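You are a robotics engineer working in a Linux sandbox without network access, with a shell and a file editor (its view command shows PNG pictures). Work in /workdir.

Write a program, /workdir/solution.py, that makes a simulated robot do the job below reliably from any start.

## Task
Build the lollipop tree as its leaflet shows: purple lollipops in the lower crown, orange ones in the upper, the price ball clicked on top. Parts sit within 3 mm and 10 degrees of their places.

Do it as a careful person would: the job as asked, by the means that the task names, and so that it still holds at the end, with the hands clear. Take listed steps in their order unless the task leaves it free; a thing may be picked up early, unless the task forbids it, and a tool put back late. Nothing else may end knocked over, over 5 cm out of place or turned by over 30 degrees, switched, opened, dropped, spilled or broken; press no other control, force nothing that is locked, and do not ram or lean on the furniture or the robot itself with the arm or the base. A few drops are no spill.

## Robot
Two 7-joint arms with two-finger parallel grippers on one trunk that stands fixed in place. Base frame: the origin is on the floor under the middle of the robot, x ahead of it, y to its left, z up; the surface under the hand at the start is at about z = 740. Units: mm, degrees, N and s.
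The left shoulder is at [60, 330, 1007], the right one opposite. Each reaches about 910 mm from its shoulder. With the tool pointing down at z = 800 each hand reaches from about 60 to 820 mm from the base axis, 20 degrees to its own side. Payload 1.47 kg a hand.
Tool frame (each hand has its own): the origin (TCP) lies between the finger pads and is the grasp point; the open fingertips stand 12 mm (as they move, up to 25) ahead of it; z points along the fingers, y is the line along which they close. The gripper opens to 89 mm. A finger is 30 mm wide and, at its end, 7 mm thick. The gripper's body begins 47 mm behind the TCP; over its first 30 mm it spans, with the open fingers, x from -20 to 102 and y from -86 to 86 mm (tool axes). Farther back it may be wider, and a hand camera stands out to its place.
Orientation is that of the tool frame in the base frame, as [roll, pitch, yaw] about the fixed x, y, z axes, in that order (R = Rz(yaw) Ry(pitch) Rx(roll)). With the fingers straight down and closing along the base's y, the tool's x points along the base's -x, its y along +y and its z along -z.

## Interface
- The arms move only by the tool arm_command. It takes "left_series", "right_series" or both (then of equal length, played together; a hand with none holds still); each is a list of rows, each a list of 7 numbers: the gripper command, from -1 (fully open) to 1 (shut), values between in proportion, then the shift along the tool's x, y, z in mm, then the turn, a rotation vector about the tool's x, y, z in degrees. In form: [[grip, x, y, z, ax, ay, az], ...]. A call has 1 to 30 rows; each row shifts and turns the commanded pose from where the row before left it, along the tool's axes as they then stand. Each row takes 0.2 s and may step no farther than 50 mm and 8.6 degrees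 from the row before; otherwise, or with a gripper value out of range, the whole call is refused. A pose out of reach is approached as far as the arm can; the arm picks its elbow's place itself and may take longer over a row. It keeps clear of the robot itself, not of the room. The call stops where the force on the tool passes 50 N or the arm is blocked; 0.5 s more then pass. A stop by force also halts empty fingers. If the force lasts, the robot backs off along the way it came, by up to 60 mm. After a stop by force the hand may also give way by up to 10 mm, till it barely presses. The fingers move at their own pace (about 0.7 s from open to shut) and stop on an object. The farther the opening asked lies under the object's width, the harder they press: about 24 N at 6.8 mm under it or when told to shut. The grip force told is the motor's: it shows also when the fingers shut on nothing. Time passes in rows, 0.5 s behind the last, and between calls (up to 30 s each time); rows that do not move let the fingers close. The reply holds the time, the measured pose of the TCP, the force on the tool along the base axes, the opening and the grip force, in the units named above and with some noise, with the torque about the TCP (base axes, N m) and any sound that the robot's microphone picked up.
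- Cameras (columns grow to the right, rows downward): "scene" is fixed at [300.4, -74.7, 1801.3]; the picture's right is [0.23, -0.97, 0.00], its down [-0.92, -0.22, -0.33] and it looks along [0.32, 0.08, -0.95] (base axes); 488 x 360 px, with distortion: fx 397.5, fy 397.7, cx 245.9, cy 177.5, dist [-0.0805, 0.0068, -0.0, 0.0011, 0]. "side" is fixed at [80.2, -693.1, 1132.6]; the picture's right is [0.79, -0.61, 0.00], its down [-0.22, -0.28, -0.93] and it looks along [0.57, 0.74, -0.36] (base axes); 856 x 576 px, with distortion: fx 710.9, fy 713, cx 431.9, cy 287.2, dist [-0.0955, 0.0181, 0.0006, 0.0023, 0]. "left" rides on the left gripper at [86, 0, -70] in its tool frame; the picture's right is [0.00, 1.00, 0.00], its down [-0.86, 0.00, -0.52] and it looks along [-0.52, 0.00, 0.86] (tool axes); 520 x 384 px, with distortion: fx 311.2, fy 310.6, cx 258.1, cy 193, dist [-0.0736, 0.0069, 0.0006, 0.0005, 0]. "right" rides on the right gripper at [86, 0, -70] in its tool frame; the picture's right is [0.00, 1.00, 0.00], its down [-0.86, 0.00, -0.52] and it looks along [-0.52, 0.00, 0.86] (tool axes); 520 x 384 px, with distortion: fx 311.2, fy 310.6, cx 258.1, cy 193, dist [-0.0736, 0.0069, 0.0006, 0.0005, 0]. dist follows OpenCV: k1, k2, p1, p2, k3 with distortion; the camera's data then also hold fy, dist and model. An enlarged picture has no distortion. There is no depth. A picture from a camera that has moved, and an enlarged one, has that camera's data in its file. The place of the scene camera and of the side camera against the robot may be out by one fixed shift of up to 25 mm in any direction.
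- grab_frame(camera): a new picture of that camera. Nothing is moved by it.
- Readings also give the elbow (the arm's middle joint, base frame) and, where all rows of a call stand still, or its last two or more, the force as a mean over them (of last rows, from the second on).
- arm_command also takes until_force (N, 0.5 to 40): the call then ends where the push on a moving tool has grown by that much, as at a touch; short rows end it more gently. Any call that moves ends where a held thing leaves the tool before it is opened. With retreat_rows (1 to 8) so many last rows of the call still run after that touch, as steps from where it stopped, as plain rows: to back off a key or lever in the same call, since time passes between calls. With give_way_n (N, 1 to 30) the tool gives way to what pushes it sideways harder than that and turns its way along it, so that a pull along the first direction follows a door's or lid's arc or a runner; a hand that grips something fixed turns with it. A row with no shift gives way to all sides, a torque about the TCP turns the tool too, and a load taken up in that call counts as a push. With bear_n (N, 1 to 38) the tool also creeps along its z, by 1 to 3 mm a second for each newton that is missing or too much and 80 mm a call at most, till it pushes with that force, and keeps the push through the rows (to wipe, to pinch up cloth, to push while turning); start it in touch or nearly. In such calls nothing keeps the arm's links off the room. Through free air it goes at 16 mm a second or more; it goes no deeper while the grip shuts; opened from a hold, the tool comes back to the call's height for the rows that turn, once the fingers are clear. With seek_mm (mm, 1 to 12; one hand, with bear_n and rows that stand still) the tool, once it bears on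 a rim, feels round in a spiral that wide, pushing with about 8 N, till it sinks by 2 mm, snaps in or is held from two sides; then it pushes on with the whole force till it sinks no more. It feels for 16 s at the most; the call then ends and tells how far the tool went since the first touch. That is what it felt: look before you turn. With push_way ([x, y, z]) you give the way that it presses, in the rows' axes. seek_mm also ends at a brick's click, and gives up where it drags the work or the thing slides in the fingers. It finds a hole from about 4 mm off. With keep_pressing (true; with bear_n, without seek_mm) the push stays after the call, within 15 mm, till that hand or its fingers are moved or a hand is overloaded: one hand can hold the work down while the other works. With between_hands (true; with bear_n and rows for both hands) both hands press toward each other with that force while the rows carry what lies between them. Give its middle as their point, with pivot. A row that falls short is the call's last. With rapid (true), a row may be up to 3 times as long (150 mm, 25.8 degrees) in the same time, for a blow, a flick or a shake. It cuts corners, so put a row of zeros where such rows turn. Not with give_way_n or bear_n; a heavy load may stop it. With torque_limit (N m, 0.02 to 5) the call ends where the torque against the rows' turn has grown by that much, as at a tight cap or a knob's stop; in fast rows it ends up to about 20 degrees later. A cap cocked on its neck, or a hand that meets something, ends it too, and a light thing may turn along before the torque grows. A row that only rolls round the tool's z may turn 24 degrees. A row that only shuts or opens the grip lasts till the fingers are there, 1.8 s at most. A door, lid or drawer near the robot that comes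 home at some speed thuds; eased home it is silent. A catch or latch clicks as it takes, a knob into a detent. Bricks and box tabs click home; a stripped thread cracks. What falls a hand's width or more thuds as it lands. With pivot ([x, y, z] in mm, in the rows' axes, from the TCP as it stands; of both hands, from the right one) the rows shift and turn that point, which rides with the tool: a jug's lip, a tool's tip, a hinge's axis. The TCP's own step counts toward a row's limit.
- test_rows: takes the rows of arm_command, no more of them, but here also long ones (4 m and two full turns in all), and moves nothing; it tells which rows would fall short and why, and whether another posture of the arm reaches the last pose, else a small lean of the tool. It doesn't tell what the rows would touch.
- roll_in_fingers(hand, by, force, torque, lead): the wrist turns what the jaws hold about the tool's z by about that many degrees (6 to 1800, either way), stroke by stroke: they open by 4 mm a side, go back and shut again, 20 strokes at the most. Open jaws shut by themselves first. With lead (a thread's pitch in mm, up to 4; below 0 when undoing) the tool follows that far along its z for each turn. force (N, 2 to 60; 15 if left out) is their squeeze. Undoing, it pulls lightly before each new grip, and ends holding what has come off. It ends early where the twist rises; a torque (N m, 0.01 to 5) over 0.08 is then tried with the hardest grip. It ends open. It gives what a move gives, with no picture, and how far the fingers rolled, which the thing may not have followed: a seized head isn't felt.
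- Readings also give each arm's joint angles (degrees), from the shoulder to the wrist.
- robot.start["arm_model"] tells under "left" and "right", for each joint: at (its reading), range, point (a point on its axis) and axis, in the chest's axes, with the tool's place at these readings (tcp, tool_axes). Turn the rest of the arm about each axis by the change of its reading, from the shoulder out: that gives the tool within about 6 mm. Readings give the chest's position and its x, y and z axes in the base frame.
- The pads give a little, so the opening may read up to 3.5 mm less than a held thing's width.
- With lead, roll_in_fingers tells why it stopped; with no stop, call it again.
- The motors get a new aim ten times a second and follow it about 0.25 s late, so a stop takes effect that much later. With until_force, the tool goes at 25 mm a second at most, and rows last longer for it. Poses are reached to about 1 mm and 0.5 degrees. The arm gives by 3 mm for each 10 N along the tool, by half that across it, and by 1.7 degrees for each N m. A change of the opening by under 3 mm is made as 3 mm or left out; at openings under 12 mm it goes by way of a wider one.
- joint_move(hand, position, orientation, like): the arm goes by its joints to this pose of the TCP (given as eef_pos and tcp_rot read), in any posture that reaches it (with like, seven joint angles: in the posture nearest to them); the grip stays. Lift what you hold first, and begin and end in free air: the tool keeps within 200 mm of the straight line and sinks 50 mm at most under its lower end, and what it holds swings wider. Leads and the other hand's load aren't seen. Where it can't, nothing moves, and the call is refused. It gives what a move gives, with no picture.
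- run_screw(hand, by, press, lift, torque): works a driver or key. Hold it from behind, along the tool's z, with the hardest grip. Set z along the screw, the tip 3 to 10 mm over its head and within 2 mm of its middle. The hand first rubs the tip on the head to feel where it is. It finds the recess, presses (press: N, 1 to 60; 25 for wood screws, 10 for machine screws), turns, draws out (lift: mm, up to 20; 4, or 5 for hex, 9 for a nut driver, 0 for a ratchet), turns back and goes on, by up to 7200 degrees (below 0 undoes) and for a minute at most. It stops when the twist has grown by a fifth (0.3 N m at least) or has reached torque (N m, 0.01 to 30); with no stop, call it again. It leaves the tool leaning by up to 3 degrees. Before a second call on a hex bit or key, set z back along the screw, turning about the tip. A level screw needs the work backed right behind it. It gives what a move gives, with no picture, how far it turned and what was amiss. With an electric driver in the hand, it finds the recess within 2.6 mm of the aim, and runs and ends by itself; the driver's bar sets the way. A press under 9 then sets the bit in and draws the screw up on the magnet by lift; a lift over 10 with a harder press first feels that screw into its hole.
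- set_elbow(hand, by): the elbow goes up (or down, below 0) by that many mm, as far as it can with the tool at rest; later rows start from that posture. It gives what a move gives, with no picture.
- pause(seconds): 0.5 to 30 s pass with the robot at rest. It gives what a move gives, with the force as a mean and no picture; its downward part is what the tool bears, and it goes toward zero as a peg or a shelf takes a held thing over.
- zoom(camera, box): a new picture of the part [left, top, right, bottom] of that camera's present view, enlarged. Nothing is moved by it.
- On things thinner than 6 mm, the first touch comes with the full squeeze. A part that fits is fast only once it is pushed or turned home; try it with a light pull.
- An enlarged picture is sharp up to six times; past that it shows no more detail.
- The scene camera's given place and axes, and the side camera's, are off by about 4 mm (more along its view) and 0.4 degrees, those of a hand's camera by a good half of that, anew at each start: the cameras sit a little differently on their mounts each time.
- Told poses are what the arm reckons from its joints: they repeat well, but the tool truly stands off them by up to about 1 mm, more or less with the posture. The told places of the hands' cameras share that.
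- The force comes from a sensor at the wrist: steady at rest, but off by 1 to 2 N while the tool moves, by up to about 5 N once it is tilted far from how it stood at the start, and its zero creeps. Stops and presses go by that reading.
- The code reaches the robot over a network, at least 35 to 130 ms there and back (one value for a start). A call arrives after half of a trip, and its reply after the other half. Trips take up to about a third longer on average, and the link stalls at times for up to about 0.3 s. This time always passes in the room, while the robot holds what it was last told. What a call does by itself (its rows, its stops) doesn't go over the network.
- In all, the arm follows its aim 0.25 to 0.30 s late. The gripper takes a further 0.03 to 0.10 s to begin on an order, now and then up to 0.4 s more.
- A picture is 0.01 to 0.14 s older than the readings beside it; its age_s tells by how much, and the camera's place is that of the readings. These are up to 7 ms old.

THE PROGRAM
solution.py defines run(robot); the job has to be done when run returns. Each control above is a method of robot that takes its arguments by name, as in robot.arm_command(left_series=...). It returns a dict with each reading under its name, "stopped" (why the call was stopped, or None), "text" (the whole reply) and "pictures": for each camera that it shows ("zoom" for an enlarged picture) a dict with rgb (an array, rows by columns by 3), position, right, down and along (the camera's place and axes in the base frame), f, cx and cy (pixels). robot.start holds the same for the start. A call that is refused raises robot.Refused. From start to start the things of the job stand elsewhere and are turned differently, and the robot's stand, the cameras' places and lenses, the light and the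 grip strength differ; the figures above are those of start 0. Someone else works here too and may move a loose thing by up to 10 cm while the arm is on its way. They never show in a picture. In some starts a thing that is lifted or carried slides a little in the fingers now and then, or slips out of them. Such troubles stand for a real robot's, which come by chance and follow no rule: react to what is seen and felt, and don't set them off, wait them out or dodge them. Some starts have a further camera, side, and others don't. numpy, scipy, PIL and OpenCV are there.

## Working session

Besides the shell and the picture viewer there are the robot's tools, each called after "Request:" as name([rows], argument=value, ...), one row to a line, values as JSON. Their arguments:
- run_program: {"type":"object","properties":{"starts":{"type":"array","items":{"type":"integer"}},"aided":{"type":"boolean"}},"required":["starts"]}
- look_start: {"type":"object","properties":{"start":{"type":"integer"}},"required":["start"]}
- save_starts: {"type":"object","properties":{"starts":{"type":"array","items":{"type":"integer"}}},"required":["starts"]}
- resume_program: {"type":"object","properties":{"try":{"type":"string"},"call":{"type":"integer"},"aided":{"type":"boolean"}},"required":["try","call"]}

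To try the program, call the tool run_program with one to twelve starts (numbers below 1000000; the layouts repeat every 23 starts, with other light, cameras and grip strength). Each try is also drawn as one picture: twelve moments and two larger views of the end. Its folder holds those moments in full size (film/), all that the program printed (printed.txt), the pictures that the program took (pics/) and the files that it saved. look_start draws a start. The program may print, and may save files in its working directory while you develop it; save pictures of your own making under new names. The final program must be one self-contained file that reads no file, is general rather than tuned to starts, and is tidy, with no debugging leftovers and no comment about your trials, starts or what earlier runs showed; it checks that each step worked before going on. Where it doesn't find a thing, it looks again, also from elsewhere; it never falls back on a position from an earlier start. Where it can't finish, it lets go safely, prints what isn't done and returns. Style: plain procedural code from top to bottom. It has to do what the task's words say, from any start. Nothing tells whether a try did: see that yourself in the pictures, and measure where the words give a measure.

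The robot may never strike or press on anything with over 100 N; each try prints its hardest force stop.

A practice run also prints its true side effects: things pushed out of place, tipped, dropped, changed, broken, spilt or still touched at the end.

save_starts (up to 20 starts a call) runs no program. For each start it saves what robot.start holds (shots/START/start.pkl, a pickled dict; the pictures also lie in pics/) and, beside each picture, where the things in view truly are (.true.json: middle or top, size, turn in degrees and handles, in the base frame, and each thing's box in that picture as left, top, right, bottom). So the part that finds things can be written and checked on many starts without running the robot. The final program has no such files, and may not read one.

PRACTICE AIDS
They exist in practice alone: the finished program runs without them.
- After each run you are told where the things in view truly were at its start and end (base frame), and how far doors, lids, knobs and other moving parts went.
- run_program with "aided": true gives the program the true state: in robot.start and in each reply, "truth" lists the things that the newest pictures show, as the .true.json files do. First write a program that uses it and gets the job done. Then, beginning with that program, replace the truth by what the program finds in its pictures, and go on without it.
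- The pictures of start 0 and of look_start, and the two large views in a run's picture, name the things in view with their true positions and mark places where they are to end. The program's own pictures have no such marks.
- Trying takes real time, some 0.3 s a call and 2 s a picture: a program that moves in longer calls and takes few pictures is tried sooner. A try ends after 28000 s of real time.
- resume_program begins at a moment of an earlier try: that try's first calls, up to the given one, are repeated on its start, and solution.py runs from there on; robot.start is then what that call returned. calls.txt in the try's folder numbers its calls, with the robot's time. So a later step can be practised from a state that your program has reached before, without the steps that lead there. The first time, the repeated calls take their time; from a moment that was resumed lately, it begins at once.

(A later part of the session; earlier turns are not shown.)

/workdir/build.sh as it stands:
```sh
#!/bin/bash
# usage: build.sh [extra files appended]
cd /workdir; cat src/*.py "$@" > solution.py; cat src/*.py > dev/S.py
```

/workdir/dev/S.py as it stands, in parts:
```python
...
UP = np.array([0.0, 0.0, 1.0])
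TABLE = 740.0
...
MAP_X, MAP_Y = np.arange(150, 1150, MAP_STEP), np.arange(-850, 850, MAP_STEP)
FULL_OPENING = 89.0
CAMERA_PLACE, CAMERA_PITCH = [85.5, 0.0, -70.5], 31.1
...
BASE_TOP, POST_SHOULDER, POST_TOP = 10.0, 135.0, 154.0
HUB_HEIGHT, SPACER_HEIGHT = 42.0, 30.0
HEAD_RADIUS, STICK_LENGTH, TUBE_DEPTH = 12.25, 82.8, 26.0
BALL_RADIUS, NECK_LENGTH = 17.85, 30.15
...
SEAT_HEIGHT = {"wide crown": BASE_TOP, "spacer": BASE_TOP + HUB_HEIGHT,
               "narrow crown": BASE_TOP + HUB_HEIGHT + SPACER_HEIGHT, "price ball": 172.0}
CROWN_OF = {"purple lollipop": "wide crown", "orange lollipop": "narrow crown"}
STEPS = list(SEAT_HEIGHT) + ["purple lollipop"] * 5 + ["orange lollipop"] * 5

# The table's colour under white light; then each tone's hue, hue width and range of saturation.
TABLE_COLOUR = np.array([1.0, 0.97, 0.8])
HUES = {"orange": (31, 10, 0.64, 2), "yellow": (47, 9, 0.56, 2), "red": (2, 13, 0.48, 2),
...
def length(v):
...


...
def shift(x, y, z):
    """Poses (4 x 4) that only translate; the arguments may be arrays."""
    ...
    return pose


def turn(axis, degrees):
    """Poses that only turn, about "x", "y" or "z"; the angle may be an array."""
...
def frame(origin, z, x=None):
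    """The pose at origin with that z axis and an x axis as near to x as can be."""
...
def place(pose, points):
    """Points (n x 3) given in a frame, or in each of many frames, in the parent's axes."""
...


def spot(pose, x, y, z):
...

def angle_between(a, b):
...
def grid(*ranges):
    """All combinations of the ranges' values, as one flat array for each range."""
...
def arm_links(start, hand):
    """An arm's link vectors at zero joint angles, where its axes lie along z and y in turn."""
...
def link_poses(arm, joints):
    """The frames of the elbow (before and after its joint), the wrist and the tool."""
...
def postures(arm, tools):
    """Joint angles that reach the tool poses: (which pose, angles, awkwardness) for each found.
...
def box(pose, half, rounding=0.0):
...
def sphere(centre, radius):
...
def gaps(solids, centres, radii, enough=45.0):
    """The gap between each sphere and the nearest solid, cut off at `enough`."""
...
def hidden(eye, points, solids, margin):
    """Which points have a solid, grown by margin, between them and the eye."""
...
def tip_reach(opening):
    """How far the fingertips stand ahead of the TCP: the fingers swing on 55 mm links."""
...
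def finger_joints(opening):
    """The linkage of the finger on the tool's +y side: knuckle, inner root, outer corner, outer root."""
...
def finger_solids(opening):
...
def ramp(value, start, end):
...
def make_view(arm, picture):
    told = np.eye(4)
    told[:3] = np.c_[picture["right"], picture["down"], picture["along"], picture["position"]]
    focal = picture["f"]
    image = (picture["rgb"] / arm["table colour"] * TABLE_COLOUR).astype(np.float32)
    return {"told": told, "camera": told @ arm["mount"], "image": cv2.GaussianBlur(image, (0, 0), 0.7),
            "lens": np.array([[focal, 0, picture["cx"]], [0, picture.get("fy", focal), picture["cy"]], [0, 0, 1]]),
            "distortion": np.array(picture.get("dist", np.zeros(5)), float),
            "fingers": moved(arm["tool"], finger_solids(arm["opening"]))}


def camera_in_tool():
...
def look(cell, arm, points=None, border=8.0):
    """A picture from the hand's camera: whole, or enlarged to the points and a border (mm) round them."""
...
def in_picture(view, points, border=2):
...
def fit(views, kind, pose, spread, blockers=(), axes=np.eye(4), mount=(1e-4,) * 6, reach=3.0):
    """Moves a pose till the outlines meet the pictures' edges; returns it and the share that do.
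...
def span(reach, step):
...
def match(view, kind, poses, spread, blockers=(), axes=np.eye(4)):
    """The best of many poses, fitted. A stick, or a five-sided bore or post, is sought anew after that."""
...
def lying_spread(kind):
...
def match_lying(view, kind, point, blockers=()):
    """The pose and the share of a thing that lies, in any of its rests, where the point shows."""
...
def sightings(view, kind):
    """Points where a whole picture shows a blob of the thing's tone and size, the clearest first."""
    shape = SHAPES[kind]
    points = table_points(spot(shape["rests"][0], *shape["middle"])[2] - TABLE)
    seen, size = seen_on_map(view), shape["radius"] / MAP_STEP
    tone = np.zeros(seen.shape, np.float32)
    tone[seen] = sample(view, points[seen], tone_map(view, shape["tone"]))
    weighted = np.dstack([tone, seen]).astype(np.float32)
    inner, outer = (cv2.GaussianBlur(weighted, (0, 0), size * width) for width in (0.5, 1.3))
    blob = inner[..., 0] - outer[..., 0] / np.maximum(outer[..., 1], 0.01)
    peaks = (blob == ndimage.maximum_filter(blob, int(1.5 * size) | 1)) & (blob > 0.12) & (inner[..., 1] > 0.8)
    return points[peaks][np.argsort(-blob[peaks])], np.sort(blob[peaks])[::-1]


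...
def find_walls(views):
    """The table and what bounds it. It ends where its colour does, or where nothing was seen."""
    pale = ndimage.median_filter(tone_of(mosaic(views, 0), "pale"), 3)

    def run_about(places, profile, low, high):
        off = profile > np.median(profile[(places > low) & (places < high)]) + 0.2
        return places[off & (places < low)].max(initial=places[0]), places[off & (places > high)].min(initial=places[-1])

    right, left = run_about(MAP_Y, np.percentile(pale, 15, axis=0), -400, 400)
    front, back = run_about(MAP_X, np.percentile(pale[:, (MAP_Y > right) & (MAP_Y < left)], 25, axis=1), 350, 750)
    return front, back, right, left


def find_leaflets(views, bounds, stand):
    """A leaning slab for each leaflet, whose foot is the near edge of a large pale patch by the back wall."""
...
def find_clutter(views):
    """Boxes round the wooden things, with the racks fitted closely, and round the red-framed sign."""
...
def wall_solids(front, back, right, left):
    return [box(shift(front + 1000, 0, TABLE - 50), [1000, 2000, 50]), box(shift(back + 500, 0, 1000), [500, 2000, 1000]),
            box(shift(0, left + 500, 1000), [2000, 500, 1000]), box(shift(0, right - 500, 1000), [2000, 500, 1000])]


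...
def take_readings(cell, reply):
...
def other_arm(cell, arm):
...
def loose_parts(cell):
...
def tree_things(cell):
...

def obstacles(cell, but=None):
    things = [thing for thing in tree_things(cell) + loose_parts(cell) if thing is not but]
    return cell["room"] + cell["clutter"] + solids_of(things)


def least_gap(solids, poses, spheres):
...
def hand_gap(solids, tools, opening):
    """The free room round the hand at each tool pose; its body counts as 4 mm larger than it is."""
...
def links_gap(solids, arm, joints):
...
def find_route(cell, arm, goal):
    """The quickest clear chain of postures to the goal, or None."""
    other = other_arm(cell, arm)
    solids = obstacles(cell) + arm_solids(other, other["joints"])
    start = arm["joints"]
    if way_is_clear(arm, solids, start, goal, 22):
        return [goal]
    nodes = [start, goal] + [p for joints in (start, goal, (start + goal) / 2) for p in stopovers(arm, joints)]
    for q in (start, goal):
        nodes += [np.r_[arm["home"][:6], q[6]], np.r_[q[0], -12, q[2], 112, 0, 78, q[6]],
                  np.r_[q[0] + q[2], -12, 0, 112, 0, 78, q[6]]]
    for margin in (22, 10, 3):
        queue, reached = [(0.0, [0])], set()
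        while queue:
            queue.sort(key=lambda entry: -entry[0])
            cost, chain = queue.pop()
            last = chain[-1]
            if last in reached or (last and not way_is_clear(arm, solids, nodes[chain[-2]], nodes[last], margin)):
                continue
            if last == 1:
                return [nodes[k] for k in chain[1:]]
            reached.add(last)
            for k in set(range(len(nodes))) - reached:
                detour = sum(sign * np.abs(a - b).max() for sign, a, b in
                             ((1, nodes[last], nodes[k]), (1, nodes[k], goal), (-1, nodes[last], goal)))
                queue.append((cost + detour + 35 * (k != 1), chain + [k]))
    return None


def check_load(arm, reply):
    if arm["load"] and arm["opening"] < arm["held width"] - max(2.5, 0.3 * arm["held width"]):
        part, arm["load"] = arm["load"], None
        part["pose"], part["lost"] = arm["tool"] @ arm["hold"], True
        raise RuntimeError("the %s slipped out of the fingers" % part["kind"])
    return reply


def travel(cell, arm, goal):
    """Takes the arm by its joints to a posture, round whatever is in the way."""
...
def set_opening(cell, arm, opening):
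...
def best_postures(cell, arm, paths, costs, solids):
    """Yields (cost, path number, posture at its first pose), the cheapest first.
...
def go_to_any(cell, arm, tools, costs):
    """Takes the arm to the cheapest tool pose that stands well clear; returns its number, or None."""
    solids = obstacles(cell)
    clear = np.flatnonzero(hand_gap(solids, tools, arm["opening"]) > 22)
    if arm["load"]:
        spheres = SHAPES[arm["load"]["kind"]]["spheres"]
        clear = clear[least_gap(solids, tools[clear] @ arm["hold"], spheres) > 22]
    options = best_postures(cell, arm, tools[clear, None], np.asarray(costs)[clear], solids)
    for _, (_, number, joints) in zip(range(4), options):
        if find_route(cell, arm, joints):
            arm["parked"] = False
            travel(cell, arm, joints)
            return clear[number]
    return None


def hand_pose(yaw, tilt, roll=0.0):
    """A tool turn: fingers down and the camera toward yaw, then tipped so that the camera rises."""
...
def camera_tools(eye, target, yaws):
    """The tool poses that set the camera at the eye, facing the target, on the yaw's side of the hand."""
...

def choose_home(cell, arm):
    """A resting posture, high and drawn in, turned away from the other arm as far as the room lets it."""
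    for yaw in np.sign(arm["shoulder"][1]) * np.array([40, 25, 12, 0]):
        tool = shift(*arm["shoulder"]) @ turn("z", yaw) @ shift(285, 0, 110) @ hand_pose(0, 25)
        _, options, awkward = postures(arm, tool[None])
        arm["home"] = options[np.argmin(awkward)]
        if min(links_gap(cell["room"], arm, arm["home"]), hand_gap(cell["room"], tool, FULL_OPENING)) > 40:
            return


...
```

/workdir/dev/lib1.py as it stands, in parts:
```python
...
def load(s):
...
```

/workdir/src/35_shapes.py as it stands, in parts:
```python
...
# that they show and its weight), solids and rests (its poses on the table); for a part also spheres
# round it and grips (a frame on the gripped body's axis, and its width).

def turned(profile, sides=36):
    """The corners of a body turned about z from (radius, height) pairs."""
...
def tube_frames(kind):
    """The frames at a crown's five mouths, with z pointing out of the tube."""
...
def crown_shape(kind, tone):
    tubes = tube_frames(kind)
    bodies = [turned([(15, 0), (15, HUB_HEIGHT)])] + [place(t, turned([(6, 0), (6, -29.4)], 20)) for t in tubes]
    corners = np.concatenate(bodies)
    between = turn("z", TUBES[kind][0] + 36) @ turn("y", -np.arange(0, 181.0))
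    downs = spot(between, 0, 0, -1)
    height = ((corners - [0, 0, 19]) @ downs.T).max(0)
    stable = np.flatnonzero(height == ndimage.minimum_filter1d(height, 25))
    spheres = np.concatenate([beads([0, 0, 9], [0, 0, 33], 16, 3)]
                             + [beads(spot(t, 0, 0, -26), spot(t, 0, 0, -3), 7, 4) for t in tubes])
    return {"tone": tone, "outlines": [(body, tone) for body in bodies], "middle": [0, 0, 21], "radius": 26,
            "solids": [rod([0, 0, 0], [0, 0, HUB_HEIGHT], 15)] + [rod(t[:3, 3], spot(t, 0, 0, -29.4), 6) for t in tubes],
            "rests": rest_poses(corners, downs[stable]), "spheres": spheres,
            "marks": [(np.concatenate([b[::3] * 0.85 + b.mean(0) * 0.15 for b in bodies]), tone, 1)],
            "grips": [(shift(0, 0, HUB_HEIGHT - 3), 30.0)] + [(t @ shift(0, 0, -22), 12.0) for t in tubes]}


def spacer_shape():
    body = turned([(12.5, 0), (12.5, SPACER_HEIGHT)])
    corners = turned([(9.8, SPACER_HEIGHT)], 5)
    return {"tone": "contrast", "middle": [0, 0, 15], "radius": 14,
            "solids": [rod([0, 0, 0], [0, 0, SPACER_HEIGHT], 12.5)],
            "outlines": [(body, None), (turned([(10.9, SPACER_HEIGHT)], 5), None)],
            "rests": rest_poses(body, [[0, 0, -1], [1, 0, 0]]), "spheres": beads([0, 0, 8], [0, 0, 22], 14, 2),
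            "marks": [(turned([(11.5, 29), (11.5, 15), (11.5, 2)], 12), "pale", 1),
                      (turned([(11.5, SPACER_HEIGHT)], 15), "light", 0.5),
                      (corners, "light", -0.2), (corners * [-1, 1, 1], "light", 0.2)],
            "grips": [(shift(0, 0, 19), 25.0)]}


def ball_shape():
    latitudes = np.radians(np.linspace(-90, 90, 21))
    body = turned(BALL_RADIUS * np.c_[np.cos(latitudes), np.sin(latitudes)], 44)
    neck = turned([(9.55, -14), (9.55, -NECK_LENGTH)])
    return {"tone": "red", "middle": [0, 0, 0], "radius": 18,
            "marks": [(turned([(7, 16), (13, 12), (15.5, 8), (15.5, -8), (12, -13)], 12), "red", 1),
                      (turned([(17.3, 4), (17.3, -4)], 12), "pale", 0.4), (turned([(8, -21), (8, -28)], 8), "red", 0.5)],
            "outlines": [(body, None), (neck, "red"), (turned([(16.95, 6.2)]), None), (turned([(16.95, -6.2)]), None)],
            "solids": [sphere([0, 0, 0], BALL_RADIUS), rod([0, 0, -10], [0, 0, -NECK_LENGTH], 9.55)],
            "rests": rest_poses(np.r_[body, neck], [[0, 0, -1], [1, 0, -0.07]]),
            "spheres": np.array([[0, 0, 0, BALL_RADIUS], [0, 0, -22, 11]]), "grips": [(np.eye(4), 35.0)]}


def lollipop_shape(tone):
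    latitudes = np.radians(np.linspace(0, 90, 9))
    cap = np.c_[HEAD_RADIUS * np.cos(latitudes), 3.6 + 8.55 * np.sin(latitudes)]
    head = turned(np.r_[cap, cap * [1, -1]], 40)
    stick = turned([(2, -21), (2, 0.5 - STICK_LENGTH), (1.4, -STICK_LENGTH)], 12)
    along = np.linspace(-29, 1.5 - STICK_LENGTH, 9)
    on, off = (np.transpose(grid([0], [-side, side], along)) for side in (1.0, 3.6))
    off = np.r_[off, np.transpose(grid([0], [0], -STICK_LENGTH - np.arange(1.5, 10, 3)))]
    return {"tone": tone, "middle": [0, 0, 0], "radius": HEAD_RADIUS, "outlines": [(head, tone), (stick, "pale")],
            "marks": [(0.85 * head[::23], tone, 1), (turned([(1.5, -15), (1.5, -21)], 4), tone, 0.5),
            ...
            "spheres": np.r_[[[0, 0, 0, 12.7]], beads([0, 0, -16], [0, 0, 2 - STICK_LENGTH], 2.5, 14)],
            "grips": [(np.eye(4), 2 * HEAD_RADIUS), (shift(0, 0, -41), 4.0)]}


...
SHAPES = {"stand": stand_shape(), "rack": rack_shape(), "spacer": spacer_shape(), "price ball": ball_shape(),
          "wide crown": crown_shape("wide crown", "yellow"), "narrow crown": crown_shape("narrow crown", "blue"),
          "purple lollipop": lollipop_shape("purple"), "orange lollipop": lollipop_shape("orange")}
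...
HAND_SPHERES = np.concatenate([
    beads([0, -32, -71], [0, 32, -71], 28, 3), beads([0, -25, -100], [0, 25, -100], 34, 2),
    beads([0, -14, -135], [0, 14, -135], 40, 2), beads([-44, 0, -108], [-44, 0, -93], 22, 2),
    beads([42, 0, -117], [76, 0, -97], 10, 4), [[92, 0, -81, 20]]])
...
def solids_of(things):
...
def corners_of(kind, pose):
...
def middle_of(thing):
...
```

```bash
cd /workdir
python3 - <<'E'
p='src/50_finding.py';s=open(p).read()
s=s.replace('''    front, back = run_about(MAP_X, np.percentile(pale[:, (MAP_Y > right) & (MAP_Y < left)], 25, axis=1), 350, 750)
    return front, back, right, left''','''    near, far = np.percentile(pale[:, (MAP_Y > right) & (MAP_Y < left)], [8, 25], axis=1)
    return run_about(MAP_X, near, 350, 750)[0], run_about(MAP_X, far, 350, 750)[1], right, left''')
s=s.replace('''"""The table and what bounds it. It ends where its colour does, or where nothing was seen."""''','''"""The table's front, back, right and left: where its colour ends, or where nothing was seen."""''')
s=s.replace('''& (blob > 0.12) & (inner[..., 1] > 0.8)
    return points[peaks][np.argsort(-blob[peaks])], np.sort(blob[peaks])[::-1]''','''& (inner[..., 1] > 0.8)
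    peaks &= blob > (0.23 if kind == "spacer" else 0.15)
    return points[peaks][np.argsort(-blob[peaks])]''')
s=s.replace("box(shift(front + 1000, 0, TABLE - 50), [1000, 2000, 50])","box(shift(front + 940, 0, TABLE - 50), [1000, 2000, 50])")
open(p,'w').write(s)

p='src/35_shapes.py';s=open(p).read()
s=s.replace("grips (a frame on the gripped body's axis, and its width)","grips (the frame at the top of a body that can be gripped, its width and its length)")
s=s.replace('''[(shift(0, 0, HUB_HEIGHT - 3), 30.0)] + [(t @ shift(0, 0, -22), 12.0) for t in tubes]''','''[(shift(0, 0, HUB_HEIGHT), 30.0, HUB_HEIGHT), (tubes[0], 12.0, 29.4)]''')
s=s.replace('''[(shift(0, 0, 19), 25.0)]''','''[(shift(0, 0, SPACER_HEIGHT), 25.0, SPACER_HEIGHT)]''')
s=s.replace('''[(np.eye(4), 35.0)]''','''[(np.eye(4), 35.0, 0)]''')
s=s.replace('''[(np.eye(4), 2 * HEAD_RADIUS), (shift(0, 0, -41), 4.0)]''','''[(np.eye(4), 2 * HEAD_RADIUS, 0), (shift(0, 0, -25), 4.0, 55)]''')
open(p,'w').write(s)

p='src/60_motion.py';s=open(p).read()
s=s.replace('''def check_load(arm, reply):
    if arm["load"] and arm["opening"] < arm["held width"] - max(2.5, 0.3 * arm["held width"]):
        part, arm["load"] = arm["load"], None
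        part["pose"], part["lost"] = arm["tool"] @ arm["hold"], True
        raise RuntimeError("the %s slipped out of the fingers" % part["kind"])
    return reply
''','''def lose(cell, part, why):
    """Strikes a part from what is known, so that it is sought anew, and ends the step."""
    for arm in cell["arms"].values():
        if arm["load"] is part:
            part["pose"], arm["load"] = arm["tool"] @ arm["hold"], None
    cell["parts"] = [other for other in cell["parts"] if other is not part]
    cell["lost at"] = middle_of(part)
    raise RuntimeError("the %s %s" % (part["kind"], why))


def check_load(cell, arm, reply):
    if arm["load"] and arm["opening"] < 0.4 * arm["held width"] - 1:
        lose(cell, arm["load"], "slipped out of the fingers")
    return reply
''')
s=s.replace("check_load(arm, reply)","check_load(cell, arm, reply)")
s=s.replace('''def obstacles(cell, but=None):
    things = [thing for thing in tree_things(cell) + loose_parts(cell) if thing is not but]''','''def obstacles(cell, but=()):
    """All known solids, the table first, except those of the given things."""
    things = [thing for thing in tree_things(cell) + loose_parts(cell) if not any(thing is one for one in but)]''')
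a=s.index('def choose_home(')
s=s[:a]+'''def in_sight(tools, points):
    """Whether the hand's camera has the points well inside its picture, for each tool pose."""
    local = place(inv(tools @ camera_in_tool()), points)
    return (np.abs(local[..., 0]) < 0.78 * local[..., 2]) & (np.abs(local[..., 1]) < 0.58 * local[..., 2])


def choose_home(cell, arm):
    """A resting posture, drawn in and turned away from the other arm, from which the camera sees the tree."""
    outward, yaw, tilt = grid([45, 35, 25, 12, 0], span(140, 10), [10, 0, -10, -20])
    tools = (shift(*arm["shoulder"]) @ turn("z", outward * np.sign(arm["shoulder"][1])) @ shift(310, 0, 60)
             @ hand_pose(yaw, tilt))
    costs = (yaw / 120) ** 2 - outward / 8
    if cell["stand"]:
        tree = place(cell["stand"]["pose"], turned([(70, 0), (95, 110), (60, 215)], 6))
        sideways = np.abs(place(inv(tools), tree)[..., 1].mean(-1)) / length(tools[:, :3, 3] - tree.mean(0))
        costs = costs + 40 * (1 - in_sight(tools, tree).mean(-1)) + (sideways / 0.2) ** 2
    which, options, awkward = postures(arm, tools)
    room = np.minimum(links_gap(cell["room"], arm, options), hand_gap(cell["room"], tools, FULL_OPENING)[which])
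    arm["home"] = options[np.argmin(costs[which] + awkward + np.maximum(40 - room, 0))]


def park(cell, arm):
    if length((arm["tool"] - link_poses(arm, arm["home"])[3]) @ [100, 0, 100, 1]) > 5:
        travel(cell, arm, arm["home"])
    if not arm["load"]:
        set_opening(cell, arm, FULL_OPENING)
'''
s=s.replace('''            arm["parked"] = False
''','')
s=s.replace('''    solids = obstacles(cell)
    clear = np.flatnonzero(hand_gap(solids, tools, arm["opening"]) > 22)
    if arm["load"]:
        spheres = SHAPES[arm["load"]["kind"]]["spheres"]
        clear = clear[least_gap(solids, tools[clear] @ arm["hold"], spheres) > 22]
''','''    park(cell, other_arm(cell, arm))
    solids = obstacles(cell)
    clear = np.flatnonzero(hand_gap(solids, tools, arm["opening"]) > 22)
''')
open(p,'w').write(s)
E
cat > src/65_looking.py <<'E'


# ---------------------------------------------------------------- looking round

def sweep(cell, arm, aside=0.0):
    """Yields whole pictures of the arm's half of the table, from near to far."""
    side = np.sign(arm["shoulder"][1])
    set_opening(cell, arm, 0)
    for x, y, ahead, outward in ((420, 300, -80, 20), (520, 220, 20, 0), (640, 250, 100, 70)):
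        eye = np.array([x - abs(aside) / 4, side * (y + aside), TABLE + 510])
        target = eye + [ahead, side * (outward - aside / 2), -510]
        if go_to_any(cell, arm, camera_tools(eye, target, [0, -20, 20]), [0, 3, 3]) is not None:
            if arm["table colour"] is None:
                rgb = cell["robot"].grab_frame(camera=arm["name"])["pictures"][arm["name"]]["rgb"]
                arm["table colour"] = np.median(rgb[:len(rgb) // 2, len(rgb) // 4:-len(rgb) // 4], axis=(0, 1))
            yield look(cell, arm)


def go_above(cell, arm, target, distance, twist=0.0, slant=0.0):
    """Sets the camera over a point, leaning toward the shoulder if it must, and twisted as far as it can."""
    heading = np.degrees(np.arctan2(*(target - arm["shoulder"])[1::-1]))
    lean, aside, yaw = grid([0, 10, 20, 32], span(30, 15), twist + span(30, 10))
    eyes = target + spot(turn("z", heading) @ turn("x", aside) @ turn("y", -lean), 0, 0, distance)
    costs = lean / 3 + np.abs(aside - slant) / 3 + np.abs(yaw - twist) / 12
    return go_to_any(cell, arm, camera_tools(eyes, target, heading + yaw), costs) is not None


def spot_stand(cell, views):
    """The stand's rough pose in whole pictures, or None."""
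    found = [fit([view], "stand", shift(*point[:2], TABLE), lying_spread("stand"), reach=20.0)
             for view in views for point in sightings(view, "stand")[:3] if gaps(cell["room"], point, 0) > 5]
    pose, share = max(found, key=lambda entry: entry[1], default=(None, 0))
    return pose if share > 0.3 else None


def move_tree(cell, stand):
    """Gives the stand a new pose, turned the least that its five sides allow, with all that sits on it."""
    old = cell["stand"]["pose"]
    stand = min(stand @ turn("z", range(0, 360, 72)), key=lambda pose: angle_between(pose[:3, 0], old[:3, 0]))
    for thing in tree_things(cell):
        thing["pose"] = stand @ inv(old) @ thing["pose"]


def others(cell, thing):
    return solids_of([other for other in tree_things(cell) + loose_parts(cell) if other is not thing]) + cell["clutter"]


def sight_stand(cell, arm, twist=0.0):
    """Measures the stand from right above its post, wherever it has got to, and returns that view."""
    stand = cell["stand"]
    for attempt in range(6):
        set_opening(cell, arm, FULL_OPENING)
        foot = stand["pose"][:3, 3]
        go_above(cell, arm, foot, 340, twist + 20 * (attempt // 2))
        view = look(cell, arm, corners_of("stand", stand["pose"]), 15)
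        pose, share = match_lying(view, "stand", middle_of(stand), others(cell, stand))
        if share < 0.6:
            pose = spot_stand(cell, [look(cell, arm)] if attempt % 3 < 2 else list(sweep(cell, arm, -120)))
        if pose is not None:
            bare = share >= 0.6 and len(tree_things(cell)) == 1
            move_tree(cell, pose if bare else shift(*pose[:3, 3] - foot) @ stand["pose"])
            if share >= 0.6 and length(pose[:3, 3] - foot) < 10:
                for crown in seated(cell, "wide crown"):
                    pose = match(view, "wide crown", crown["pose"] @ turn("z", span(36, 2)), SEATED_SPREAD)[0]
                    if angle_between(pose[:3, 0], crown["pose"][:3, 0]) > 4:
                        move_tree(cell, frame(stand["pose"][:3, 3], UP, pose[:3, 0]))
                return view
    raise RuntimeError("the stand isn't found")


def calibrate(cell, arm):
    """Finds how the camera truly sits on the hand, from three views of the stand at different twists."""
    for _ in range(3):
        views = [sight_stand(cell, arm, twist) for twist in np.sign(arm["shoulder"][1]) * np.array([-65, 0, 65])]
        pose = fit(views, "stand", cell["stand"]["pose"], [9, 9, 1e-3, 1e-3, 1e-3, 1e-3], others(cell, cell["stand"]),
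                   mount=[9, 9, 1e-3, 1e-3, 1e-3, 1e-3], reach=8.0)[0]
        pose[2, 3] = TABLE
        pose, share = fit(views, "stand", pose, [9, 9, 0.02, 0.01, 0.01, 3], others(cell, cell["stand"]),
                          mount=[3, 3, 3, 0.25, 0.25, 1e-3], reach=2.0)
        if share > 0.7:
            arm["mount"] = inv(views[0]["told"]) @ views[0]["camera"]
            return move_tree(cell, pose)
    raise RuntimeError("the %s camera's views of the stand don't agree" % arm["name"])


def map_room(cell, views):
    for view in views:
        view["camera"] = view["told"] @ view["arm"]["mount"]
    cell["bounds"] = find_walls(views)
    cell["room"], cell["clutter"] = wall_solids(*cell["bounds"]), find_clutter(views)
    stand = spot_stand(cell, views)
    if stand is None:
        raise RuntimeError("the stand isn't found")
    cell["room"] += find_leaflets(views, cell["bounds"], stand)
    cell["stand"] = cell["stand"] or {"kind": "stand", "pose": stand}


def seated(cell, kind):
    return [part for part in cell["parts"] if part["kind"] == kind and part["seated"]]


def missing(cell, kind):
    return STEPS.count(kind) - sum(part["kind"] == kind for part in cell["parts"])


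def scan(cell, arm, whole, least_share):
    """Enlarges each blob that may be a missing part, and adds the parts whose shapes fit."""
    for kind in sorted(set(STEPS), key=lambda kind: (kind == "spacer", kind)):
        for point in sightings(whole, kind):
            solids = cell["room"][1:] + cell["clutter"] + solids_of(cell["parts"])
            if kind == "spacer":
                solids = solids + solids_of([cell["stand"]])[2 * (least_share < 0.6):]
            if missing(cell, kind) <= 0 or point[0] < cell["bounds"][0] or gaps(solids, point, 0) < 3 + 5 * (kind == "spacer"):
                continue
            reach = 95 if kind in CROWN_OF else 25 + 1.6 * SHAPES[kind]["radius"]
            view = look(cell, arm, point + turned([(reach, 0)], 8), 0)
            pose, share = match_lying(view, kind, point, others(cell, None))
            part, corners = {"kind": kind, "pose": pose, "seated": False, "tries": 0}, corners_of(kind, pose)
            shows = in_picture(view, corners) & ~hidden(view["camera"][:3, 3], corners, view["fingers"], 0)
            if share > least_share + 0.12 * (kind == "spacer") and shows.mean() > 0.95 and gaps(solids, middle_of(part), 0) > 3:
                cell["parts"].append(part)


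def find_parts(cell, kinds):
    """Looks for missing parts of these kinds: where one was lost, then over the whole table from new places."""
    place_lost, cell["lost at"] = cell["lost at"], None
    if place_lost is not None:
        target = np.r_[place_lost[:2], TABLE]
        arm = min(cell["arms"].values(), key=lambda arm: length(arm["tool"][:3, 3] - target))
        for slant in (0, 30, -30):
            if any(missing(cell, kind) for kind in kinds) and go_above(cell, arm, target, 400, slant, slant):
                set_opening(cell, arm, FULL_OPENING * (slant == 0))
                scan(cell, arm, look(cell, arm), 0.55)
    for aside, least_share in ((0, 0.62), (-130, 0.55), (70, 0.48)):
        for arm in cell["arms"].values():
            views = sweep(cell, arm, aside)
            while any(missing(cell, kind) for kind in kinds) and (view := next(views, None)):
                scan(cell, arm, view, least_share)


def survey(cell):
    """Maps the room, sets both cameras true and finds the parts."""
    arms = list(cell["arms"].values())
    views = [view for arm in arms for view in sweep(cell, arm)]
    map_room(cell, views)
    for arm in arms:
        choose_home(cell, arm)
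    for arm in arms[::-1]:
        calibrate(cell, arm)
    map_room(cell, views)
    for arm in arms:
        choose_home(cell, arm)
    find_parts(cell, STEPS)
E
cat > src/70_planning.py <<'E'


# ---------------------------------------------------------------- planning holds
# A hold is a part's pose in the tool's frame. A plan pairs a hold with a way to take the part from
# where it lies and a way to bring it to a goal: a seat on the tree, or a handier place on the table.

def body_holds(kind, grip, width, extent):
    """Holds on one body of a part, a sphere or a cylinder: (holds, costs, group numbers)."""
    if extent:
        downs = [16, 24] if kind in CROWN_OF else [1, 5, 10, 16, extent - 10]
        ranges = [span(180, 12)[1:], [0], span(180, 18 if width < 20 else 12)[1:], downs, [-8, 0, 8], [4 + width / 8]]
    else:
        ranges = [span(180, 7.5)[1:], [0, -20, 20, -40, 40, -60, 60], span(180, 12)[1:], [0], [-8, 0, 8],
                  np.array([0.25, 0.32, 0.4]) * width]
    slant, skew, spin, down, across, depth = grid(*ranges)
    pad = shift(across, 0, tip_reach(width) - depth) @ turn("y", slant) @ turn("x", 180 + skew) @ shift(0, 0, down)
    line = place(pad, np.linspace([0, 0, 0], [0, 0, -extent], 30))
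    inside = np.minimum(15.5 - np.abs(line[..., 0]), 19.5 - np.abs(line[..., 2] + 19.5 - tip_reach(width)))
    if extent:
        costs = (13 / (extent * (inside > 0).mean(1) + 0.1)) ** 2 + 12 / width
    else:
        costs = (8 / inside[:, 0]) ** 2 + np.abs(skew) / 10
    groups = np.arange(len(slant)) // np.prod([len(values) for values in ranges[3:]])
    return pad @ turn("z", spin) @ inv(grip), costs, groups


def hold_tables(cell, kind):
    """For each body and opening of the fingers: the holds in which the hand clears the rest of the part."""
    if kind not in cell["holds"]:
        cell["holds"][kind] = []
        for grip, width, extent in SHAPES[kind]["grips"]:
            holds, costs, groups = body_holds(kind, grip, width, extent)
            copies = turn("z", range(0, 360, 72)) if length(grip[:2, 3]) else [np.eye(4)]
            for copy in copies:
                cell["holds"][kind].append((copy @ inv(holds), costs, groups, width))
    return cell["holds"][kind]


def approach(tools):
    """The poses on the way down to each tool pose: the hover, a point straight above it, and the pose."""
    return np.stack([shift(0, 0, 62) @ tools @ shift(0, 0, -40), shift(0, 0, 32) @ tools, tools], 1)


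def lowest_point(tools, opening):
    """How far the hand stays over the table."""
    tips = np.transpose(grid([-16, 16], [-opening / 2 - 7, opening / 2 + 7], [tip_reach(opening) + 0.5], [0]))
    knuckles = np.c_[finger_joints(opening), [12] * 4]
    spheres = np.r_[tips, knuckles, knuckles * [1, -1, 1, 1], HAND_SPHERES + [0, 0, 0, 6]]
    return (tools[:, 2, :3] @ spheres[:, :3].T - spheres[:, 3]).min(1) + tools[:, 2, 3] - TABLE


def tightness(gap, ample):
    return 4 * ramp(gap, ample, 0) ** 2


def grasps(cell, part, extra=()):
    """The clear grasps of a part, the best of each group: rows of (cost, width, opening), and tool poses."""
    kind, solids, own = part["kind"], obstacles(cell, [part])[1:] + list(extra), solids_of([part])
    rows, poses = [np.zeros((0, 3))], [np.zeros((0, 4, 4))]
    for relative, hold_costs, groups, width in hold_tables(cell, kind):
        downward = np.flatnonzero(relative[:, :3, 2] @ part["pose"][2, :3] < 0.1)
        tools = part["pose"] @ relative[downward]
        for opening in (width + 12, width + 6):
            floor = lowest_point(tools, opening)
            keep = np.flatnonzero(floor > 1.2)
            room = hand_gap(solids, tools[keep], opening)
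            for lift, jaws, near in ((0, opening, own), (0, width, solids), (7, opening, solids + own),
                                     (16, opening, solids + own), (32, opening, solids + own)):
                keep, room = keep[room > 0.8], room[room > 0.8]
                room = np.minimum(room, hand_gap(near, shift(0, 0, lift) @ tools[keep], jaws))
            keep, room = keep[room > 0.8], room[room > 0.8]
            costs = hold_costs[downward[keep]] + tightness(room, 6) + tightness(floor[keep], 3)
            order = np.argsort(costs)
            order = order[np.unique(groups[downward[keep[order]]], return_index=True)[1]]
            order = order[hand_gap(solids, approach(tools[keep[order]])[:, 0], opening) > 5]
            rows.append(np.column_stack(np.broadcast_arrays(costs[order], width, opening)))
            poses.append(tools[keep[order]])
            roomy = np.isin(groups[downward], groups[downward[keep[room > 3]]])
            downward, tools = downward[~roomy], tools[~roomy]
    return np.concatenate(rows), np.concatenate(poses)


def free_seats(cell, kind):
    """The poses in which a part of this kind may be built in next, the farthest from the robot first."""
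    if kind in SEAT_HEIGHT:
        return [cell["stand"]["pose"] @ shift(0, 0, SEAT_HEIGHT[kind])]
    crown = seated(cell, CROWN_OF[kind])[0]
    seats = crown["pose"] @ tube_frames(crown["kind"]) @ shift(0, 0, STICK_LENGTH - TUBE_DEPTH)
    seats = [seat for seat in seats if all(length(middle_of(part) - seat[:3, 3]) > 25 for part in seated(cell, kind))]
    return sorted(seats, key=lambda seat: -length(seat[:2, 3]))


def nose_of(kind):
    """Where a part's leading end lies on its z axis, and how far it travels from first touch to its seat."""
    if kind in CROWN_OF:
        return -STICK_LENGTH, TUBE_DEPTH
    nose = -NECK_LENGTH if kind == "price ball" else 0.0
    return nose, POST_TOP - SEAT_HEIGHT[kind] - nose


def plan_seating(cell, arm, part, hold, width, seat):
    """The best way into a seat with this hold: (cost, posture at the hover, the part's last pose), or None."""
    kind = part["kind"]
    nose, depth = nose_of(kind)
    if width < 10:
        return None
    goals = seat @ turn("z", range(0, 360, 8 if nose else 72))
    lifts = np.r_[depth + 35, np.linspace(depth + ENTRY_GAP, 0, int(depth / 16) + 2)]
    paths = goals[:, None] @ shift(0, 0, lifts) @ inv(hold)
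    solids = obstacles(cell, [part])
    room = hand_gap(solids, paths[:, -1], width + RELEASE_GAP)
    room[room > 1.5] = hand_gap(solids, paths[room > 1.5], width + RELEASE_GAP).min(1)
    goals, paths, costs = goals[room > 1.5], paths[room > 1.5], 1.5 * tightness(room[room > 1.5], 8)
    mouth = place(seat, [[0, 0, nose + depth + 2]])
    costs += 3 * (1 - in_sight(paths[:, 1], mouth + turned([(25, -20), (25, 10)], 4)).mean(-1))
    if kind in CROWN_OF:
        sightlines = mouth + np.linspace(0.06, 0.9, 24)[:, None] * (place(paths[:, 1], [CAMERA_PLACE]) - mouth)
        costs += 2.0 * (gaps(solids, sightlines, 0).min(1, initial=9) < 2)
        head = [sphere(hold[:3, 3], HEAD_RADIUS)] + finger_solids(width)
        costs += 3 * hidden(np.array(CAMERA_PLACE), place(hold, [[0, 0, nose], [0, 0, nose + 25]]), head, 1).sum()
    for cost, number, joints in best_postures(cell, arm, paths[:, [0, -1]], costs, solids):
        return cost, joints, goals[number]
    return None


def plan_laying(cell, arm, part, hold, width, spots):
    """The best way to lay a part down with this hold, given (poses, costs); returns like plan_seating."""
    goals, costs = spots
    paths, solids = approach(goals @ inv(hold)), obstacles(cell, [part])
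    room = hand_gap(solids[1:], paths, width + RELEASE_GAP).min(1)
    keep = np.flatnonzero((room > 4) & (lowest_point(paths[:, -1], width + 6) > 1))
    for cost, number, joints in best_postures(cell, arm, paths[keep][:, [0, -1]], costs[keep], solids):
        return cost, joints, goals[keep[number]]
    return None


def plan_pick(cell, part, plan_onward, goal, arms, bound=np.inf, known=None):
    """The cheapest grasp whose hold also reaches the goal; `known` remembers the holds' onward costs."""
    rows, tools = grasps(cell, part)
    paths, solids, best, known = approach(tools), obstacles(cell, [part]), None, {} if known is None else known
    axes = slice(2 if plan_onward is plan_seating and nose_of(part["kind"])[0] else 0, 4)
    for arm in arms:
        near = np.flatnonzero(length(spot(tools, 0, 0, -250) - arm["shoulder"]) < 730)
        near = near[np.argsort(rows[near, 0])[:1500]]
        moving = 0.7 * ramp(length((paths[near, 0] - arm["tool"]) @ [100, 0, -100, 1]), 10, 40)
        options = best_postures(cell, arm, paths[near][:, [0, -1]], rows[near, 0] + moving, solids)
        for count, (cost, number, joints) in enumerate(options):
            if cost + 1 > bound or count > (60 if best else 200):
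                break
            _, width, opening = rows[near[number]]
            hold = inv(tools[near[number]]) @ part["pose"]
            key = (arm["name"], *np.round(hold[:3, axes], 2).ravel())
            if key not in known:
                known[key] = plan_onward(cell, arm, part, hold, width, goal)
            if known[key] and cost + known[key][0] < bound:
                bound = cost + known[key][0]
                best = {"cost": bound, "arm": arm, "part": part, "joints": joints, "path": paths[near[number]],
                        "width": width, "opening": opening, "onward": plan_onward, "goal": goal}
    return best
E
python3 - <<'E'
p='/workdir/src/00_header.py';s=open(p).read()
s=s.replace('''
# The table's colour''','''# The gap at which a part is lined up with its seat, and how much wider than it the fingers let go.
ENTRY_GAP, RELEASE_GAP = 6.0, 9.0
# How far a part on the tree may be off its known pose: three shifts and three turns.
SEATED_SPREAD = [2, 2, 0.7, 0.3, 0.3, 3]

# The table's colour''')
open(p,'w').write(s)
p='/workdir/src/40_pictures.py';s=open(p).read()
s=s.replace('''return {"told": told, "camera": told @ arm["mount"], "image"''','''return {"arm": arm, "told": told, "camera": told @ arm["mount"], "image"''')
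open(p,'w').write(s)
E
cat > dev/collect2.py <<'E'
import pickle,time
def new_cell(robot):
    cell = {"robot": robot, "arms": {}, "clutter": [], "parts": [], "stand": None, "lost at": None, "holds": {}}
    for hand in ("left", "right"):
        cell["arms"][hand] = {**arm_links(robot.start, hand), "name": hand, "mount": np.eye(4), "table colour": None, "grip": -1.0, "load": None}
    take_readings(cell, robot.start)
    cell["room"] = wall_solids(200, 1000, -530, 530)
    for arm in cell["arms"].values():
        arm["aim"] = arm["tool"]
        choose_home(cell, arm)
    return cell
def run(robot):
    cell=new_cell(robot)
    survey(cell)
    W=[]
    for a in cell['arms'].values(): park(cell,a)
    for a in cell['arms'].values(): look(cell,a)
    print({k:missing(cell,k) for k in STEPS if missing(cell,k)},round(time.process_time()))
    cell['robot']=None
    pickle.dump(cell,open('cell.pkl','wb'))
E
./build.sh dev/collect2.py; python3 -c "import solution"
```

```text
(no output)
```

Request:
run_program(starts=[2], aided=true)

```text
start 2: the program ran to its end; ended at 63 s after 59 calls; force stops 0; side effects: none; picture: runs/008_start2/film.png
truly, at the start (base frame, mm): black tree stand middle [575.0, 60.0, 817.0], turned -90.0 degrees; wide crown middle [673.0, 224.0, 761.0], turned 90.0 degrees; lollipop middle [596.0, 228.0, 748.0], turned 0.0 degrees; lollipop middle [388.0, 431.0, 748.0], turned -7.0 degrees; lollipop middle [371.0, 236.0, 748.0], turned -7.0 degrees; lollipop middle [651.0, 115.0, 748.0], turned 11.0 degrees; lollipop middle [426.0, -77.0, 748.0], turned -176.0 degrees; narrow crown middle [407.0, 52.0, 761.0], turned 61.0 degrees; lollipop middle [711.0, 72.0, 748.0], turned 21.0 degrees; lollipop middle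 [475.0, 521.0, 748.0], turned 129.0 degrees; lollipop middle [708.0, -194.0, 748.0], turned -103.0 degrees; lollipop middle [450.0, -209.0, 748.0], turned -178.0 degrees; lollipop middle [730.0, -52.0, 748.0], turned 115.0 degrees; white spacer middle [433.0, 336.0, 755.0], turned -8.0 degrees; red price ball middle [380.0, -176.0, 764.0], turned -129.0 degrees; wooden lollipop rack middle [540.0, -185.0, 756.0], turned -90.0 degrees
truly, at the end (base frame, mm): black tree stand middle [575.0, 60.0, 817.0], turned -90.0 degrees; wide crown middle [673.0, 224.0, 761.0], turned 90.0 degrees; lollipop middle [596.0, 228.0, 748.0], turned 0.0 degrees; lollipop middle [388.0, 431.0, 748.0], turned -7.0 degrees; lollipop middle [371.0, 236.0, 748.0], turned -7.0 degrees; lollipop middle [651.0, 115.0, 748.0], turned 11.0 degrees; lollipop middle [426.0, -77.0, 748.0], turned -176.0 degrees; narrow crown middle [407.0, 52.0, 761.0], turned 61.0 degrees; lollipop middle [711.0, 72.0, 748.0], turned 21.0 degrees; lollipop middle [475.0, 521.0, 748.0], turned 129.0 degrees; lollipop middle [708.0, -194.0, 748.0], turned -103.0 degrees; lollipop middle [450.0, -209.0, 748.0], turned -178.0 degrees; lollipop middle [730.0, -52.0, 748.0], turned 115.0 degrees; white spacer middle [433.0, 336.0, 755.0], turned -8.0 degrees; red price ball middle [380.0, -176.0, 764.0], turned -129.0 degrees; wooden lollipop rack middle [540.0, 305.0, 756.0], turned -90.0 degrees
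{} 6
```

```bash
cd /workdir && cat >> src/70_planning.py <<'E'


def plan_direct(cell, kind):
    """The best plan that takes a loose part of this kind straight to the next seat, or None."""
    seat, best, known = free_seats(cell, kind)[0], None, {}
    for part in [part for part in loose_parts(cell) if part["kind"] == kind]:
        bias = 3 * part["tries"] - 4 * ramp(length(middle_of(part) - middle_of(cell["stand"])), 190, 110)
        bound = best["cost"] - bias if best else WORST_COST
        plan = plan_pick(cell, part, plan_seating, seat, cell["arms"].values(), min(bound, WORST_COST), known)
        best = dict(plan, cost=plan["cost"] + bias) if plan else best
    return best
E
sed -i 's/^SEATED_SPREAD = .*/&\nWORST_COST = 22.0/' src/00_header.py; ./build.sh dev/collect2.py
cat > dev/t17.py <<'E'
from lib1 import *
def desc(plan):
    t=plan['path'][-1];h=inv(t)@plan['part']['pose']
    return f"{plan['arm']['name'][0]} c{plan['cost']:.1f} at {plan['part']['pose'][:2,3].astype(int)} w{plan['width']:.0f}/{plan['opening']:.0f} a{np.degrees(np.arctan2(-h[0,2],-h[2,2])):.0f} sk{np.degrees(np.arcsin(h[1,2])):.0f} o{h[[0,2],3].round()} roll{np.degrees(np.arcsin(t[2,1])):.0f} q7 {plan['joints'][6]:.0f}"
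if __name__=='__main__':
  for f in sys.argv[1:]:
    cell=pickle.load(open(f,'rb'))
    print(f,[a['home'].astype(int) for a in cell['arms'].values()])
    for kind in STEPS:
        t0=time.time();plan=plan_direct(cell,kind);dt=time.time()-t0
        seat=free_seats(cell,kind)[0]
        if plan:
            p=plan['part'];c,j,g=plan_seating(cell,plan['arm'],p,inv(plan['path'][-1])@p['pose'],plan['width'],seat)
            print(kind[:6],f'{dt:.1f}s',desc(plan),f'| {c:.1f}',j.astype(int))
        else:
            print(kind,'NONE',round(dt,1));p=[p for p in loose_parts(cell) if p['kind']==kind][0];g=seat
        p['pose']=g;p['seated']=True
E
cd dev; python3 t17.py ../runs/008_start2/cell.pkl
```

```text
../runs/008_start2/cell.pkl [array([-34, -30,  -4, 130,  17,  85,  75]), array([-53, -25,  -3, 124,  15,  91,  57])]
wide c 2.7s l c1.6 at [673 219] w30/42 a48 sk-0 o[27. 34.] roll-0 q7 60 | 0.1 [ 5 37  6 72 38 92 60]
spacer 1.0s l c2.4 at [432 336] w25/37 a-48 sk-0 o[-18.  27.] roll0 q7 -153 | 0.9 [ 48  44  -6  62 -35  99 123]
narrow 2.4s l c0.9 at [409  55] w12/24 a-4 sk-0 o[-34.  34.] roll-0 q7 -9 | 0.0 [29 24 -3 85 -1 67 45]
price  5.6s l c1.0 at [ 381 -176] w35/47 a-23 sk-0 o[ 0. 10.] roll0 q7 -0 | 0.0 [ 28   6   0 117  -1  34   3]
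purple 1.3s l c2.3 at [384 396] w24/36 a-68 sk-0 o[ 8. 17.] roll-1 q7 -90 | 0.4 [  3  60   6  56  54  83 -78]
purple 1.5s r c2.5 at [424 -42] w24/36 a-68 sk-0 o[ 8. 17.] roll0 q7 -45 | 1.0 [ 63  61 -18  54 -45  65  66]
purple 0.9s l c2.4 at [367 201] w24/36 a-68 sk-0 o[ 8. 17.] roll-0 q7 -60 | 0.6 [ 73  49 -17  90 -74  76 105]
purple 0.6s l c3.9 at [595 193] w24/30 a68 sk20 o[-8. 19.] roll-7 q7 90 | 0.8 [  6  52   0  60  27 114 -27]
purple 0.3s l c9.3 at [662  81] w24/36 a82 sk20 o[ 8. 19.] roll-10 q7 102 | 6.0 [-20  18  35 128  70  58  -9]
orange 1.3s l c2.7 at [501 542] w24/36 a-75 sk-0 o[ 8. 17.] roll-2 q7 15 | 0.9 [  -5   61    8   57   69  106 -105]
orange 2.6s r c2.3 at [ 675 -187] w24/36 a-68 sk-0 o[ 8. 17.] roll0 q7 -147 | 0.4 [   0   59   10   61   69   99 -117]
orange 1.7s l c2.2 at [ 450 -175] w24/36 a-68 sk-0 o[ 8. 17.] roll0 q7 135 | 0.3 [  -8   55    8   63   58  115 -138]
orange 1.2s r c4.5 at [723  40] w24/36 a53 sk20 o[-8. 19.] roll4 q7 -90 | 0.7 [ 4 27  9 98 61 79 60]
orange 2.6s r c6.5 at [762 -37] w24/36 a-90 sk-0 o[-0. 17.] roll-1 q7 -6 | 2.9 [  83   38  -18  116 -107   90  153]
```

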